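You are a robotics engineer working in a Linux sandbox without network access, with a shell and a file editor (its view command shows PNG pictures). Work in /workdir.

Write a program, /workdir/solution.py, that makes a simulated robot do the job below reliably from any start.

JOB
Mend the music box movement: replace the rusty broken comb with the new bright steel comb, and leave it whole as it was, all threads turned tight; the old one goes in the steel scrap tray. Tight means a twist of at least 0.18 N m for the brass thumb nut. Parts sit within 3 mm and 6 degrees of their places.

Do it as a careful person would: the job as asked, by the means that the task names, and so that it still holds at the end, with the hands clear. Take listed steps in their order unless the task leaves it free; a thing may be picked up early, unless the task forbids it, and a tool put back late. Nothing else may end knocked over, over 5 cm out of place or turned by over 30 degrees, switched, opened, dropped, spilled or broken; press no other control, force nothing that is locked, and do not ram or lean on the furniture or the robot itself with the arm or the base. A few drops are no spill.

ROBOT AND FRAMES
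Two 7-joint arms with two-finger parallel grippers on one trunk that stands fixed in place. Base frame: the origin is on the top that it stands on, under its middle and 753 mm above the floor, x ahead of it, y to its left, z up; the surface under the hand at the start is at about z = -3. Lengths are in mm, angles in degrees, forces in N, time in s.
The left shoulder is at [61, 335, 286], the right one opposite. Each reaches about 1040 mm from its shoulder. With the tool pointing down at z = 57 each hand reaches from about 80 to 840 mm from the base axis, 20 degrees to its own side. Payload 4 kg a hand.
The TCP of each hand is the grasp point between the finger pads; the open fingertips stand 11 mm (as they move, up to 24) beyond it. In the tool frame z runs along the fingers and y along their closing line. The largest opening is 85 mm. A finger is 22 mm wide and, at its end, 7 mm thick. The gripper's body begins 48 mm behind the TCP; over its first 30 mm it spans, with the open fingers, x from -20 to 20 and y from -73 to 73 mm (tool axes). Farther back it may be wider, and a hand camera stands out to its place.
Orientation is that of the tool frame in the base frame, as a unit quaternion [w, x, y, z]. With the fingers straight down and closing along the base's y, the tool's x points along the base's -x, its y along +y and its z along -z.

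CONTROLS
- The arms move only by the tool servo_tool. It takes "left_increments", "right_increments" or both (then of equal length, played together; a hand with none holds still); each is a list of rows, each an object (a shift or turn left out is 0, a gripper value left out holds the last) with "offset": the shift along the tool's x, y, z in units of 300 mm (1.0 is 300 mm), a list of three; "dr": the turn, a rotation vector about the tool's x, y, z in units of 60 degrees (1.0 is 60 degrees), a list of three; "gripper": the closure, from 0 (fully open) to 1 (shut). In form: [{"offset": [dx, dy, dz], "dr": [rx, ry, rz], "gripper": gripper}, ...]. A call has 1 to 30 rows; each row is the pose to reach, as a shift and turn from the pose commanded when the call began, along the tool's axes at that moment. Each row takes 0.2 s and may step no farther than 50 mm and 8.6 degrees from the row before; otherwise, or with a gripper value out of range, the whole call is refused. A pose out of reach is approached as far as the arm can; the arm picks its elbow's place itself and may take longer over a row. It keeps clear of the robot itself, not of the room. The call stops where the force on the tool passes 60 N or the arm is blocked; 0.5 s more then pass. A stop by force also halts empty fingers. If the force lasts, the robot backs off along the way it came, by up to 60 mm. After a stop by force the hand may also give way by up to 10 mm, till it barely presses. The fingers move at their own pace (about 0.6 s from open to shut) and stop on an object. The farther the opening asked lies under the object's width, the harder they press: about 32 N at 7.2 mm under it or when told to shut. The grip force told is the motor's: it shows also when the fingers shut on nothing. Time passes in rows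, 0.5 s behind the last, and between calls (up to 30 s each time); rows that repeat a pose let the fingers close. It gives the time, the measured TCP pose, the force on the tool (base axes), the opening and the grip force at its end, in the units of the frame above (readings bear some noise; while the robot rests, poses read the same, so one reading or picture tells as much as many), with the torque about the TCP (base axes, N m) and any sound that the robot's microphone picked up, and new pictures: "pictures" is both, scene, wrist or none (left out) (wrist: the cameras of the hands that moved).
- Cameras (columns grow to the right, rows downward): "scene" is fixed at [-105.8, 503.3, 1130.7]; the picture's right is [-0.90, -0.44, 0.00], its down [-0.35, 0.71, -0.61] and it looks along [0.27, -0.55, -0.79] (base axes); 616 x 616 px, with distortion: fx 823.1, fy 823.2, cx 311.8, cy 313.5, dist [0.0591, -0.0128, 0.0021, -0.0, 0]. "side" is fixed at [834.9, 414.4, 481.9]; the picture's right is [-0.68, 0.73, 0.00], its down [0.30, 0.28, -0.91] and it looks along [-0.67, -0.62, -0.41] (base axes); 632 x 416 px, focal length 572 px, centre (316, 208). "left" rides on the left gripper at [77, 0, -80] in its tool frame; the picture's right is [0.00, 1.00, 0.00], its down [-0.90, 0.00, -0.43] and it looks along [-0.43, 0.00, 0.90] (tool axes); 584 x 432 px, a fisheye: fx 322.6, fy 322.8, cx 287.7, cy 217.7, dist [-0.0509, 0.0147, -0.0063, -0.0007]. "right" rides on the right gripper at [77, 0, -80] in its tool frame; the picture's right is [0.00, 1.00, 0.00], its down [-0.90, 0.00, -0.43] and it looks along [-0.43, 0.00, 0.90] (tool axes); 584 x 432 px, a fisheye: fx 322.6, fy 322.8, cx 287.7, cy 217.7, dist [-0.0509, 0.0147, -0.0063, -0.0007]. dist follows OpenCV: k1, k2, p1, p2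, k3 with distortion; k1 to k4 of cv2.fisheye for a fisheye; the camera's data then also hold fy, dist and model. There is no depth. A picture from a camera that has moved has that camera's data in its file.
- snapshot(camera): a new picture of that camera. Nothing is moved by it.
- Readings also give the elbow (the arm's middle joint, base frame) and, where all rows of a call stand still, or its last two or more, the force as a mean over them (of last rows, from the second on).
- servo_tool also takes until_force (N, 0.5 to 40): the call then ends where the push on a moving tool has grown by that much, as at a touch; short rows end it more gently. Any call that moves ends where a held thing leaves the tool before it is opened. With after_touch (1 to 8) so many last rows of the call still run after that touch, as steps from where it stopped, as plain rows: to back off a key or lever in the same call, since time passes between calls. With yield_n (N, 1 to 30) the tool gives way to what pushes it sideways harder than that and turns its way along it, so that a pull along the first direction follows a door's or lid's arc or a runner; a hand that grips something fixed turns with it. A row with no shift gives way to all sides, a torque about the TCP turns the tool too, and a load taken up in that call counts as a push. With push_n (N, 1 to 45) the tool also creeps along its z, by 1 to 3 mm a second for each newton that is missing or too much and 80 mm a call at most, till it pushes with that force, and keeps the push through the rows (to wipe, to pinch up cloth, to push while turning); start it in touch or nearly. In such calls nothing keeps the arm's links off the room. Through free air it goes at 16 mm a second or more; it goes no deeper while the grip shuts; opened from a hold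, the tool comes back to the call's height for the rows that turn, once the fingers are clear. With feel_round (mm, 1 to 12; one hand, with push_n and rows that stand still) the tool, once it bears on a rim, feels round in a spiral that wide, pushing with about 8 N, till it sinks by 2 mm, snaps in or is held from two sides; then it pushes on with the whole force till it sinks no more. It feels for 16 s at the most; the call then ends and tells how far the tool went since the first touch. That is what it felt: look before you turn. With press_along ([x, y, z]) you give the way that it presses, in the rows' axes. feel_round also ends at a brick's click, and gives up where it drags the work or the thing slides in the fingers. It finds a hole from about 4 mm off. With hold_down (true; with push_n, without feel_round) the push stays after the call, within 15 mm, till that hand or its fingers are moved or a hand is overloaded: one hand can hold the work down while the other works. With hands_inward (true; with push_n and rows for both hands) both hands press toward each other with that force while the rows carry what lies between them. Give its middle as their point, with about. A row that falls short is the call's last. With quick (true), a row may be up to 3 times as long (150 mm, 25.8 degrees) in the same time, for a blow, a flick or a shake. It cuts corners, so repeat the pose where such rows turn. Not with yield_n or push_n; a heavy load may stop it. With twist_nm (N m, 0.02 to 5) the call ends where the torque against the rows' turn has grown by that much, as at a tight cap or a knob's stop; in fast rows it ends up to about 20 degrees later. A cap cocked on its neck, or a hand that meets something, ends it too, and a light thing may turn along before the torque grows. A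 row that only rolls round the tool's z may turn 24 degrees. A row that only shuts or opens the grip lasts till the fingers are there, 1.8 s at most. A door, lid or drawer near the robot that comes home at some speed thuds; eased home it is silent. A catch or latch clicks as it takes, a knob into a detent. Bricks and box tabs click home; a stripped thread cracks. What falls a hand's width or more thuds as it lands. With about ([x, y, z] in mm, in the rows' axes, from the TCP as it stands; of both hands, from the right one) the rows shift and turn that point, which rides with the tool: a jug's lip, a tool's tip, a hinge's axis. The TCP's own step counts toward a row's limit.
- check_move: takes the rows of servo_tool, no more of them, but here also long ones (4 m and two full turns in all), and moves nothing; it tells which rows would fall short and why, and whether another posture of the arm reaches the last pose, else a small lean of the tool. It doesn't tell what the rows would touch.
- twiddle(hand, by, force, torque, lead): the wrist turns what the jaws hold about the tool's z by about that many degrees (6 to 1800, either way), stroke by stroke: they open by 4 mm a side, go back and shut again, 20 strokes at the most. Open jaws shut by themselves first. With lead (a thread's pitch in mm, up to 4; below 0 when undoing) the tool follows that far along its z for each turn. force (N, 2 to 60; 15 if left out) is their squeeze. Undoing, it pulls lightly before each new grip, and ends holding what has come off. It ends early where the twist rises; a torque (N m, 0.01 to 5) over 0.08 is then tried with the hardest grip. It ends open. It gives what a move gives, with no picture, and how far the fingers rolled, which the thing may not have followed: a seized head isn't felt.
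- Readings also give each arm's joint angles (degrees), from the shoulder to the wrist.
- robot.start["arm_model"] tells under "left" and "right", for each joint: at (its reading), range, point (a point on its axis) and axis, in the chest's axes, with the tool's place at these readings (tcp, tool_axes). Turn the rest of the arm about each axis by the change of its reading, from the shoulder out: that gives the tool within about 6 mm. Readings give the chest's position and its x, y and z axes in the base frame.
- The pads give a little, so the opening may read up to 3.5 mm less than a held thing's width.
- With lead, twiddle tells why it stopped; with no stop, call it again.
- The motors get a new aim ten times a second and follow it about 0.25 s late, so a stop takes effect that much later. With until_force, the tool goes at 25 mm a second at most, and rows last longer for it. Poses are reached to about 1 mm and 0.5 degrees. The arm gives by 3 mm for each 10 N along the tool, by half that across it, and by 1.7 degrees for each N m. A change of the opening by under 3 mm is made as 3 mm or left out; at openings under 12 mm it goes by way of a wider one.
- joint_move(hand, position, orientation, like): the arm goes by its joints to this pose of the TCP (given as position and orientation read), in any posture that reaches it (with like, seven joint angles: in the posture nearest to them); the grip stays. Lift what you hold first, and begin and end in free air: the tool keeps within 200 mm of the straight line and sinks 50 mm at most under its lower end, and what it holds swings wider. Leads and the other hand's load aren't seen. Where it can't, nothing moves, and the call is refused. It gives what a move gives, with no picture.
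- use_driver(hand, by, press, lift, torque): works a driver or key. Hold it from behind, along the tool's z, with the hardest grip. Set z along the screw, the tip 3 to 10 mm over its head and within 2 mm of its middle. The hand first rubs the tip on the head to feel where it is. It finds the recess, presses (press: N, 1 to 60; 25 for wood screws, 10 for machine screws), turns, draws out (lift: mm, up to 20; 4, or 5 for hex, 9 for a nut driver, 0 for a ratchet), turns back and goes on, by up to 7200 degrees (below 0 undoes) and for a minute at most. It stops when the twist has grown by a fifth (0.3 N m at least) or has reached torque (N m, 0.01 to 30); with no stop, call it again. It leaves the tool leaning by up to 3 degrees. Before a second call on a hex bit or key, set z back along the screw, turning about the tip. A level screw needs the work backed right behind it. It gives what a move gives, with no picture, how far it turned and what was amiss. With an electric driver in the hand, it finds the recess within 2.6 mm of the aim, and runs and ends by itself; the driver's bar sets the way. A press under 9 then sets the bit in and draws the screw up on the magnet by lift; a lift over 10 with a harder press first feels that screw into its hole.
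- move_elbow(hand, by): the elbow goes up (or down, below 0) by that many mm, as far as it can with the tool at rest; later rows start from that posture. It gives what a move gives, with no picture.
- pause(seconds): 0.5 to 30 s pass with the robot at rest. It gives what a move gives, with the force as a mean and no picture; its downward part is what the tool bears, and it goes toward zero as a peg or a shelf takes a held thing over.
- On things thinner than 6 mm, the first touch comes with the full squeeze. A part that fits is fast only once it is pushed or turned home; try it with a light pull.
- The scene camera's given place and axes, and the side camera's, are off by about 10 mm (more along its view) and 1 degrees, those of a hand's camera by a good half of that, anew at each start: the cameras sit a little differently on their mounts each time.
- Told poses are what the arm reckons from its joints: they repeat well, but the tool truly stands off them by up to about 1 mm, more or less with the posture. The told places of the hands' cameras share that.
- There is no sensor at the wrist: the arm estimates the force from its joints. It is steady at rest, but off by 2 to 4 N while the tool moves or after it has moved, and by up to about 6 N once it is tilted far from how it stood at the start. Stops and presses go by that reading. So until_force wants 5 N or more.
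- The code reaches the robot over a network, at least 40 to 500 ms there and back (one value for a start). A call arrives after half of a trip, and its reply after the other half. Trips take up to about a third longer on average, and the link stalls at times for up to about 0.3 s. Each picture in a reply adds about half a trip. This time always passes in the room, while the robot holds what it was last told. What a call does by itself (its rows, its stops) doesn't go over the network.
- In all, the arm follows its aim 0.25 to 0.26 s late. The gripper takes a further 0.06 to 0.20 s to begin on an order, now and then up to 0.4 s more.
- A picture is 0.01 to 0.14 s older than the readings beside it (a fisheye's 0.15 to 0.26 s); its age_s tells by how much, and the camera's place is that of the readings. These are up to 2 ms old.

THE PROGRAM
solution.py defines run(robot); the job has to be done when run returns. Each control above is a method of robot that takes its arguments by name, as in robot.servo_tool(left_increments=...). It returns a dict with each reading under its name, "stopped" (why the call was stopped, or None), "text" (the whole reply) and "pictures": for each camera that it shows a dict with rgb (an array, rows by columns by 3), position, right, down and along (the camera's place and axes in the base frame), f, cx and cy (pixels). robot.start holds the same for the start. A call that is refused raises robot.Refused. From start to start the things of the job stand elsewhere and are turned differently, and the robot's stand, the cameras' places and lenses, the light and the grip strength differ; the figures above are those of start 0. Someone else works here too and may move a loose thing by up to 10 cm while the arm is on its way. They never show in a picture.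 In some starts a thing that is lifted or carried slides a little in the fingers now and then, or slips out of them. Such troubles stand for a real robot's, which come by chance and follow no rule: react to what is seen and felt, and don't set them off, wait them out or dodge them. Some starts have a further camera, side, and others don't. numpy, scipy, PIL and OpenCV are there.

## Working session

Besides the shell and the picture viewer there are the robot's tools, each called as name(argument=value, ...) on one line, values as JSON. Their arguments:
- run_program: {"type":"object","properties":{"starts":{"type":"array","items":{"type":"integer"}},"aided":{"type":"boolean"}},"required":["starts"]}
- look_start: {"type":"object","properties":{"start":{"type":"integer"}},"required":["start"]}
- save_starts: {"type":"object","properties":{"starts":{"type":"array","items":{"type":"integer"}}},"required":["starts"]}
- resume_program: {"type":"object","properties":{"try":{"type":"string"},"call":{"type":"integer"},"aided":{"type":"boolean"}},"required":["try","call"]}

Start 0 reads:
time_s: 0.0
left_position: [446.2, 112.5, 264.9]
left_orientation: [0.001, 0.0, 1.0, 0.0]
left_contact_force: [0.0, 0.2, 0.1]
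left_ft_torque: [-0.04, -0.04, -0.02]
left_gripper_width: 85.2
left_grip_force: 0.1
left_joint angles: [6.2, 24.1, -33.9, 88.4, 13.9, 71.7, 137.9]
left_elbow: [229.1, 317.9, 671.1]
right_position: [498.5, -368.0, 304.9]
right_orientation: [0.001, 0.0, 1.0, -0.001]
right_contact_force: [0.2, 0.3, -0.2]
right_ft_torque: [-0.03, -0.01, -0.03]
right_gripper_width: 85.2
right_grip_force: 0.1
right_joint angles: [36.4, 27.0, 64.8, 86.0, -24.4, 82.4, -150.8]
right_elbow: [222.8, -221.0, 657.9]
chest position: [0.0, 0.1, 285.8]
chest axes: [[1.0, -0.0003, 0.0], [0.0003, 1.0, 0.0], [0.0, 0.0, 1.0]]
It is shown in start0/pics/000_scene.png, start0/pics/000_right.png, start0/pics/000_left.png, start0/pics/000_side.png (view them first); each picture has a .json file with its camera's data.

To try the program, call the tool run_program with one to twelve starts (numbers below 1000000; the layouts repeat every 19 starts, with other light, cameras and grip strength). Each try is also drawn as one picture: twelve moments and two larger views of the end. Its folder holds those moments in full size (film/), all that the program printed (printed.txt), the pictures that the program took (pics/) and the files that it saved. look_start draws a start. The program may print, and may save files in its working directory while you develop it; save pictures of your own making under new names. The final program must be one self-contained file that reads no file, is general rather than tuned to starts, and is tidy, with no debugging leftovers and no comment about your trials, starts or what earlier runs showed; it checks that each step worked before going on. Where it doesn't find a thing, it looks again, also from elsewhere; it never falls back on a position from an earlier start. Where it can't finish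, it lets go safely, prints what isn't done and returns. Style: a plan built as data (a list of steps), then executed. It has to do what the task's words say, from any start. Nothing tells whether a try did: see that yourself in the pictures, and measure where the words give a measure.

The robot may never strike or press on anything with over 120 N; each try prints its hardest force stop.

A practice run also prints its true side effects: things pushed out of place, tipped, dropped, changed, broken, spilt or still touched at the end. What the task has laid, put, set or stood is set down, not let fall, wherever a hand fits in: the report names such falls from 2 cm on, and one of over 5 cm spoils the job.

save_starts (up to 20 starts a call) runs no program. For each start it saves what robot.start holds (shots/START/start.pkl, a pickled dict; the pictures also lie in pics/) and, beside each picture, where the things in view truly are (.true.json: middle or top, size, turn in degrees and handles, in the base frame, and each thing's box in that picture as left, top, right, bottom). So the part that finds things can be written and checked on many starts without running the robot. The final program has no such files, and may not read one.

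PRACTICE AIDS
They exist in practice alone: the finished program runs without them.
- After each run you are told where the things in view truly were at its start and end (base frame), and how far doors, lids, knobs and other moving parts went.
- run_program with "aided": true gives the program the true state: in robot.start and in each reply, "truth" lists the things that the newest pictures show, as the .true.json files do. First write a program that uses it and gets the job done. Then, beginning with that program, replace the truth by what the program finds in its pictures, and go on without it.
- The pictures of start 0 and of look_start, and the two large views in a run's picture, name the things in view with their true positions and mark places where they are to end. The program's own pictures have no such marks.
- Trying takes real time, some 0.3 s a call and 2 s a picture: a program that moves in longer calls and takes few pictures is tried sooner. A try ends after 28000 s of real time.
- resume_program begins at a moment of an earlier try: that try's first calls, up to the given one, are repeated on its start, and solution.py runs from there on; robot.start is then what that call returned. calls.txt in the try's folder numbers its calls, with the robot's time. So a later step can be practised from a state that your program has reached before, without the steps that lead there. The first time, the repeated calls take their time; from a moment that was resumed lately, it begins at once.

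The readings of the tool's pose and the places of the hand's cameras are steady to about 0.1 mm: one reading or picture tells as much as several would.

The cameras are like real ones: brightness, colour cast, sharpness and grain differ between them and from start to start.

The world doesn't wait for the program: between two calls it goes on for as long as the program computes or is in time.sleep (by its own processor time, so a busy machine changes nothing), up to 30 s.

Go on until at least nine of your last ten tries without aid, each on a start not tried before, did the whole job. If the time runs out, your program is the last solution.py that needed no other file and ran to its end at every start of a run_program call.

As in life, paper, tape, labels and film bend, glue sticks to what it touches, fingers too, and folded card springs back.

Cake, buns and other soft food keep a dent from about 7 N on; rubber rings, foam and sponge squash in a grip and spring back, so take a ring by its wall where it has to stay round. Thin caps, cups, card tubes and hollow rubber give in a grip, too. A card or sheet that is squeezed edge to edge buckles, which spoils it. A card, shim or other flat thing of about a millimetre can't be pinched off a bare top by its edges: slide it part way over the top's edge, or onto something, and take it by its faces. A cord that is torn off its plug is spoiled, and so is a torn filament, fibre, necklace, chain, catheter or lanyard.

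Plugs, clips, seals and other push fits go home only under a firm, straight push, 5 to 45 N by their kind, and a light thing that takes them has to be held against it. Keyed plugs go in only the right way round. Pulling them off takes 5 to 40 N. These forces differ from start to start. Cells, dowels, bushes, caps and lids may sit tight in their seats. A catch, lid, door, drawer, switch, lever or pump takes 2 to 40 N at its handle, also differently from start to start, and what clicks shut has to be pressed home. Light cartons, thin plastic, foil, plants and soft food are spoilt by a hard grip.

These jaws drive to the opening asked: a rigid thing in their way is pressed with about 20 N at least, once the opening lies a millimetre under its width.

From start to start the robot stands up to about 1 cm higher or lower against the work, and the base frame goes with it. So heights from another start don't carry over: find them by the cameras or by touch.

```bash
cd /workdir && ls -laR . | head -50 && for f in start0/pics/*.json; do echo $f; cat $f; echo; done; nproc; free -g; python3 -V
```

```text
.:
total 16
drwxr-xr-x  4 agent agent 4096 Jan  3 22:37 .
drwxr-xr-x 22 root  root  4096 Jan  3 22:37 ..
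drwxr-xr-x  2 agent agent 4096 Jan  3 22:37 pics
drwxr-xr-x  3 agent agent 4096 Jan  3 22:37 start0

./pics:
total 8
drwxr-xr-x 2 agent agent 4096 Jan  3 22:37 .
drwxr-xr-x 4 agent agent 4096 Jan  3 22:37 ..

./start0:
total 12
drwxr-xr-x 3 agent agent 4096 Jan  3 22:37 .
drwxr-xr-x 4 agent agent 4096 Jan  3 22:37 ..
drwxr-xr-x 2 agent agent 4096 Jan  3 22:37 pics

./start0/pics:
total 1920
drwxr-xr-x 2 agent agent   4096 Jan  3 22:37 .
drwxr-xr-x 3 agent agent   4096 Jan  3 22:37 ..
-rw-r--r-- 1 agent agent    270 Jan  1  1970 000_left.json
-rw-r--r-- 1 agent agent 411346 Jan  1  1970 000_left.png
-rw-r--r-- 1 agent agent    272 Jan  1  1970 000_right.json
-rw-r--r-- 1 agent agent 411835 Jan  1  1970 000_right.png
-rw-r--r-- 1 agent agent    274 Jan  1  1970 000_scene.json
-rw-r--r-- 1 agent agent 657549 Jan  1  1970 000_scene.png
-rw-r--r-- 1 agent agent    194 Jan  1  1970 000_side.json
-rw-r--r-- 1 agent agent 454655 Jan  1  1970 000_side.png
start0/pics/000_left.json
{"position": [368.7, 113.5, 344.2], "right": [-0.0005, 1.0, 0.0013], "down": [0.9019, -0.0002, 0.4318], "along": [0.4318, 0.0014, -0.9019], "f": 322.6, "cx": 287.7, "cy": 217.7, "fy": 322.8, "dist": [-0.0509, 0.0147, -0.0063, -0.0007], "model": "fisheye", "age_s": 0.22}
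start0/pics/000_right.json
{"position": [420.8, -368.1, 385.3], "right": [-0.0017, 1.0, -0.0007], "down": [0.9022, 0.0019, 0.4314], "along": [0.4314, 0.0001, -0.9022], "f": 322.6, "cx": 287.7, "cy": 217.7, "fy": 322.8, "dist": [-0.0509, 0.0147, -0.0063, -0.0007], "model": "fisheye", "age_s": 0.215}
start0/pics/000_scene.json
{"position": [-105.8, 503.3, 1130.7], "right": [-0.8983, -0.4394, 0.0], "down": [-0.3491, 0.7136, -0.6074], "along": [0.2669, -0.5456, -0.7944], "f": 823.1, "cx": 311.8, "cy": 313.5, "fy": 823.2, "dist": [0.0591, -0.0128, 0.0021, -0.0, 0], "model": "radial", "age_s": 0.033}
start0/pics/000_side.json
{"position": [834.9, 414.4, 481.9], "right": [-0.6782, 0.7349, 0.0], "down": [0.2984, 0.2754, -0.9138], "along": [-0.6716, -0.6197, -0.4061], "f": 571.5, "cx": 316.0, "cy": 208.0, "age_s": 0.02}
2
               total        used        free      shared  buff/cache   available
Mem:               3           0           3           0           0           3
Swap:              0           0           0
Python 3.13.15
```

View /workdir/start0/pics/000_scene.png

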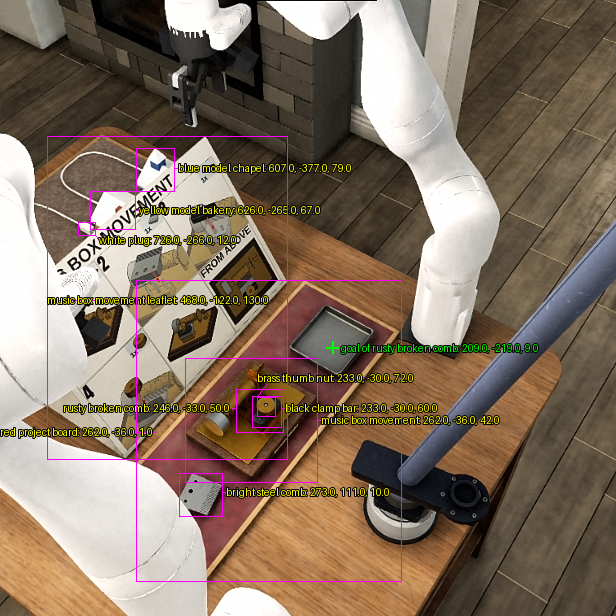

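View /workdir/start0/pics/000_right.png

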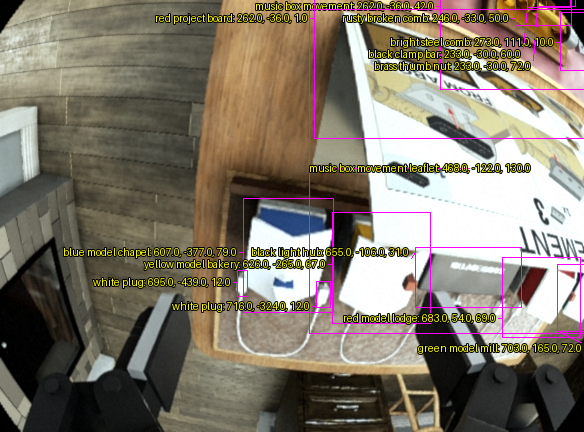

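View /workdir/start0/pics/000_left.png

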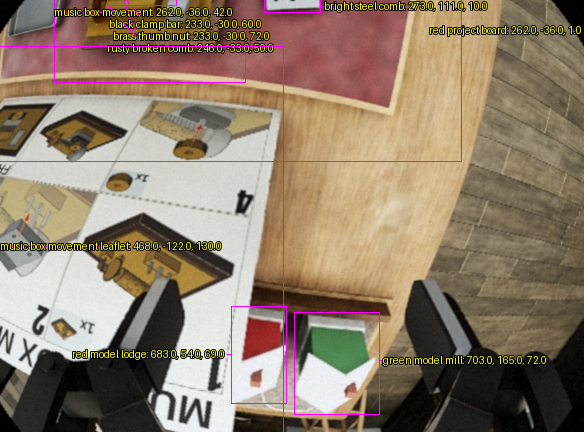

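View /workdir/start0/pics/000_side.png

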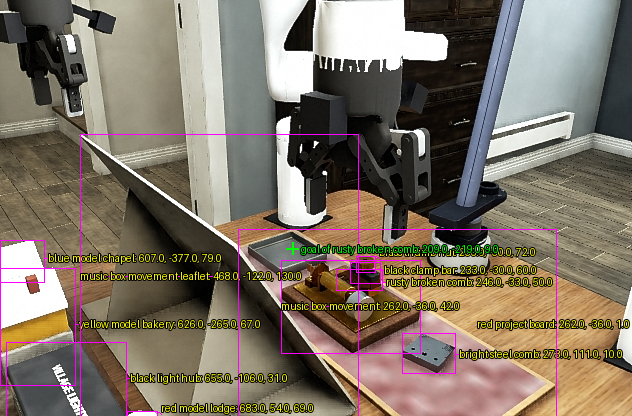

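save_starts(starts=[0,1,2,3,4,5,6,7,8,9,10,11,12,13,14,15,16,17,18])

```text
shots/0: start.pkl, pics/000_scene.true.json, pics/000_right.true.json, pics/000_left.true.json, pics/000_side.true.json
shots/1: start.pkl, pics/000_scene.true.json, pics/000_right.true.json, pics/000_left.true.json, pics/000_side.true.json
shots/2: start.pkl, pics/000_scene.true.json, pics/000_right.true.json, pics/000_left.true.json, pics/000_side.true.json
shots/3: start.pkl, pics/000_scene.true.json, pics/000_right.true.json, pics/000_left.true.json, pics/000_side.true.json
shots/4: start.pkl, pics/000_scene.true.json, pics/000_right.true.json, pics/000_left.true.json, pics/000_side.true.json
shots/5: start.pkl, pics/000_scene.true.json, pics/000_right.true.json, pics/000_left.true.json, pics/000_side.true.json
shots/6: start.pkl, pics/000_scene.true.json, pics/000_right.true.json, pics/000_left.true.json, pics/000_side.true.json
shots/7: start.pkl, pics/000_scene.true.json, pics/000_right.true.json, pics/000_left.true.json, pics/000_side.true.json
shots/8: start.pkl, pics/000_scene.true.json, pics/000_right.true.json, pics/000_left.true.json, pics/000_side.true.json
shots/9: start.pkl, pics/000_scene.true.json, pics/000_right.true.json, pics/000_left.true.json, pics/000_side.true.json
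shots/10: start.pkl, pics/000_scene.true.json, pics/000_right.true.json, pics/000_left.true.json, pics/000_side.true.json
shots/11: start.pkl, pics/000_scene.true.json, pics/000_right.true.json, pics/000_left.true.json, pics/000_side.true.json
shots/12: start.pkl, pics/000_scene.true.json, pics/000_right.true.json, pics/000_left.true.json, pics/000_side.true.json
shots/13: start.pkl, pics/000_scene.true.json, pics/000_right.true.json, pics/000_left.true.json, pics/000_side.true.json
shots/14: start.pkl, pics/000_scene.true.json, pics/000_right.true.json, pics/000_left.true.json, pics/000_side.true.json
shots/15: start.pkl, pics/000_scene.true.json, pics/000_right.true.json, pics/000_left.true.json, pics/000_side.true.json
shots/16: start.pkl, pics/000_scene.true.json, pics/000_right.true.json, pics/000_left.true.json, pics/000_side.true.json
shots/17: start.pkl, pics/000_scene.true.json, pics/000_right.true.json, pics/000_left.true.json, pics/000_side.true.json
shots/18: start.pkl, pics/000_scene.true.json, pics/000_right.true.json, pics/000_left.true.json, pics/000_side.true.json
```

```bash
cd /workdir; ls shots/0 shots/0/pics; cat shots/0/pics/000_scene.true.json; python3 -c "
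import pickle
d=pickle.load(open('shots/0/start.pkl','rb'))
for k,v in d.items():
    if k=='pictures':
        for c,p in v.items(): print(c,{a:(b if a!='rgb' else b.shape) for a,b in p.items()})
    else: print(k,v)
"
```

```text
shots/0:
pics
start.pkl

shots/0/pics:
000_left.json
000_left.png
000_left.true.json
000_right.json
000_right.png
000_right.true.json
000_scene.json
000_scene.png
000_scene.true.json
000_side.json
000_side.png
000_side.true.json
{"time_s": 0.0, "things": [{"name": "music box movement", "centre": [262.0, -36.0, 42.0], "size": [170.0, 130.0, 74.0], "yaw": -100.0, "tilt": 0, "foot_top_z": [5.0, 79.0], "box": [185, 358, 317, 482]}, {"name": "bright steel comb", "centre": [273.0, 111.0, 10.0], "size": [52.0, 49.0, 11.0], "yaw": 93.0, "tilt": 0, "foot_top_z": [5.0, 16.0], "box": [179, 473, 222, 516]}, {"name": "black clamp bar", "centre": [233.0, -30.0, 60.0], "size": [50.0, 20.0, 9.0], "yaw": -100.0, "tilt": 0, "foot_top_z": [56.0, 65.0], "box": [252, 396, 281, 427]}, {"name": "brass thumb nut", "centre": [233.0, -30.0, 72.0], "size": [27.0, 27.0, 15.0], "yaw": -100.0, "tilt": 0, "foot_top_z": [65.0, 80.0], "box": [257, 397, 275, 416]}, {"name": "rusty broken comb", "centre": [246.0, -33.0, 50.0], "size": [52.0, 49.0, 11.0], "yaw": -100.0, "tilt": 0, "foot_top_z": [45.0, 56.0], "box": [236, 389, 283, 432]}, {"name": "steel scrap tray", "top": [209.0, -219.0, 9.0], "size": [100.0, 90.0], "yaw": -100.0}, {"name": "blue model chapel", "centre": [607.0, -377.0, 79.0], "size": [82.0, 84.0, 147.0], "yaw": 80.0, "tilt": 0, "foot_top_z": [5.0, 152.0], "box": [136, 148, 174, 191]}, {"name": "yellow model bakery", "centre": [626.0, -265.0, 67.0], "size": [88.0, 84.0, 123.0], "yaw": 80.0, "tilt": 0, "foot_top_z": [5.0, 128.0], "box": [90, 191, 135, 229]}, {"name":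 "music box movement leaflet", "centre": [468.0, -122.0, 130.0], "size": [420.0, 193.0, 265.0], "yaw": -100.0, "tilt": 0, "foot_top_z": [-3.0, 262.0], "box": [47, 136, 287, 459]}, {"name": "red model lodge", "centre": [683.0, 54.0, 69.0], "size": [92.0, 84.0, 129.0], "yaw": 80.0, "tilt": 0, "foot_top_z": [5.0, 134.0]}, {"name": "green model mill", "centre": [703.0, 165.0, 72.0], "size": [82.0, 84.0, 133.0], "yaw": 80.0, "tilt": 0, "foot_top_z": [5.0, 138.0]}, {"name": "red project board", "centre": [262.0, -36.0, 1.0], "size": [560.0, 200.0, 8.0], "yaw": -100.0, "tilt": 0, "foot_top_z": [-3.0, 5.0], "box": [136, 280, 401, 581]}, {"name": "white plug", "centre": [695.0, -439.0, 12.0], "size": [14.0, 14.0, 45.0], "yaw": 80.0, "tilt": 90, "foot_top_z": [5.0, 19.0]}, {"name": "white plug", "centre": [716.0, -324.0, 12.0], "size": [14.0, 14.0, 45.0], "yaw": 80.0, "tilt": 90, "foot_top_z": [5.0, 19.0]}, {"name": "black light hub", "centre": [655.0, -106.0, 31.0], "size": [176.0, 84.0, 52.0], "yaw": 80.0, "tilt": 0, "foot_top_z": [5.0, 57.0]}, {"name": "white plug", "centre": [726.0, -266.0, 12.0], "size": [14.0, 14.0, 45.0], "yaw": 80.0, "tilt": 90, "foot_top_z": [5.0, 19.0], "box": [78, 222, 95, 235]}]}stopped None
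text time_s: 0.0
left_position: [446.2, 112.5, 264.9]
left_orientation: [0.001, 0.0, 1.0, 0.0]
left_contact_force: [0.0, 0.2, 0.1]
left_ft_torque: [-0.04, -0.04, -0.02]
left_gripper_width: 85.2
left_grip_force: 0.1
left_joint angles: [6.2, 24.1, -33.9, 88.4, 13.9, 71.7, 137.9]
left_elbow: [229.1, 317.9, 671.1]
right_position: [498.5, -368.0, 304.9]
right_orientation: [0.001, 0.0, 1.0, -0.001]
right_contact_force: [0.2, 0.3, -0.2]
right_ft_torque: [-0.03, -0.01, -0.03]
right_gripper_width: 85.2
right_grip_force: 0.1
right_joint angles: [36.4, 27.0, 64.8, 86.0, -24.4, 82.4, -150.8]
right_elbow: [222.8, -221.0, 657.9]
chest position: [0.0, 0.1, 285.8]
chest axes: [[1.0, -0.0003, 0.0], [0.0003, 1.0, 0.0], [0.0, 0.0, 1.0]]
time_s 0.0
left_position [446.2, 112.5, 264.9]
left_orientation [0.001, 0.0, 1.0, 0.0]
left_contact_force [0.0, 0.2, 0.1]
left_ft_torque [-0.04, -0.04, -0.02]
left_gripper_width 85.2
left_grip_force 0.1
left_joint angles [6.2, 24.1, -33.9, 88.4, 13.9, 71.7, 137.9]
left_elbow [229.1, 317.9, 671.1]
right_position [498.5, -368.0, 304.9]
right_orientation [0.001, 0.0, 1.0, -0.001]
right_contact_force [0.2, 0.3, -0.2]
right_ft_torque [-0.03, -0.01, -0.03]
right_gripper_width 85.2
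right_grip_force 0.1
right_joint angles [36.4, 27.0, 64.8, 86.0, -24.4, 82.4, -150.8]
right_elbow [222.8, -221.0, 657.9]
chest position [0.0, 0.1, 285.8]
chest axes [[1.0, -0.0003, 0.0], [0.0003, 1.0, 0.0], [0.0, 0.0, 1.0]]
scene {'position': array([-105.8,  503.3, 1130.7]), 'right': array([-0.8983, -0.4394,  0.    ]), 'down': array([-0.3491,  0.7136, -0.6074]), 'along': array([ 0.2669, -0.5456, -0.7944]), 'f': 823.1, 'cx': 311.8, 'cy': 313.5, 'fy': 823.2, 'dist': array([ 0.0591, -0.0128,  0.0021, -0.    ,  0.    ]), 'model': 'radial', 'age_s': 0.033, 'rgb': (616, 616, 3)}
right {'position': array([ 420.8, -368.1,  385.3]), 'right': array([-1.7e-03,  1.0e+00, -7.0e-04]), 'down': array([0.9022, 0.0019, 0.4314]), 'along': array([ 4.314e-01,  1.000e-04, -9.022e-01]), 'f': 322.6, 'cx': 287.7, 'cy': 217.7, 'fy': 322.8, 'dist': array([-0.0509,  0.0147, -0.0063, -0.0007]), 'model': 'fisheye', 'age_s': 0.215, 'rgb': (432, 584, 3)}
left {'position': array([368.7, 113.5, 344.2]), 'right': array([-5.0e-04,  1.0e+00,  1.3e-03]), 'down': array([ 9.019e-01, -2.000e-04,  4.318e-01]), 'along': array([ 0.4318,  0.0014, -0.9019]), 'f': 322.6, 'cx': 287.7, 'cy': 217.7, 'fy': 322.8, 'dist': array([-0.0509,  0.0147, -0.0063, -0.0007]), 'model': 'fisheye', 'age_s': 0.22, 'rgb': (432, 584, 3)}
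side {'position': array([834.9, 414.4, 481.9]), 'right': array([-0.6782,  0.7349,  0.    ]), 'down': array([ 0.2984,  0.2754, -0.9138]), 'along': array([-0.6716, -0.6197, -0.4061]), 'f': 571.5, 'cx': 316.0, 'cy': 208.0, 'age_s': 0.02, 'rgb': (416, 632, 3)}
arm_model {'left': {'at': [6.2, 24.12, -33.89, 88.35, 13.92, 71.72, 137.86], 'range': [[-175.0, 175.0], [-126.0, 126.0], [-175.0, 175.0], [2.0, 145.0], [-175.0, 175.0], [-117.0, 117.0], [-175.0, 175.0]], 'point': [[60.0, 330.0, -128.3], [60.6, 335.3, 0.0], [146.7, 332.4, 192.0], [228.4, 318.2, 385.5], [371.4, 180.5, 321.8], [445.9, 112.8, 288.6], [446.0, 112.7, 121.2]], 'axis': [[0.0, 0.0, -1.0], [0.1081, 0.9941, 0.0], [0.4063, -0.0442, 0.9127], [0.5957, 0.7702, -0.2279], [0.7043, -0.6373, -0.3128], [0.6711, 0.7414, 0.0006], [0.0011, -0.0002, -1.0]], 'slides': [False, False, False, False, False, False, False], 'tcp': [446.1, 112.6, -20.9], 'tool_axes': [[-1.0, 0.0001, -0.0011], [0.0001, 1.0, -0.0002], [0.0011, -0.0002, -1.0]]}, 'right': {'at': [36.37, 27.02, 64.75, 85.96, -24.41, 82.39, -150.82], 'range': [[-175.0, 175.0], [-126.0, 126.0], [-175.0, 175.0], [2.0, 145.0], [-175.0, 175.0], [-117.0, 117.0], [-175.0, 175.0]], 'point': [[60.0, -330.0, -128.3], [63.2, -334.3, 0.0], [143.9, -282.8, 187.5], [223.4, -220.9, 372.2], [406.4, -316.3, 342.4], [498.2, -367.3, 328.6], [498.5, -367.4, 161.1]], 'axis': [[0.0, 0.0, 1.0], [-0.593, 0.8052, 0.0], [-0.3658, -0.2694, -0.8908], [0.3959, 0.8212, -0.4109], [-0.8659, 0.4828, 0.1306], [0.4868, 0.8735, -0.0014], [-0.0009, 0.002, 1.0]], 'slides': [False, False, False, False, False, False, False], 'tcp': [498.6, -367.7, 19.1], 'tool_axes': [[-1.0, -0.0009, -0.0009], [-0.0008, 1.0, -0.002], [0.0009, -0.002, -1.0]]}}
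```

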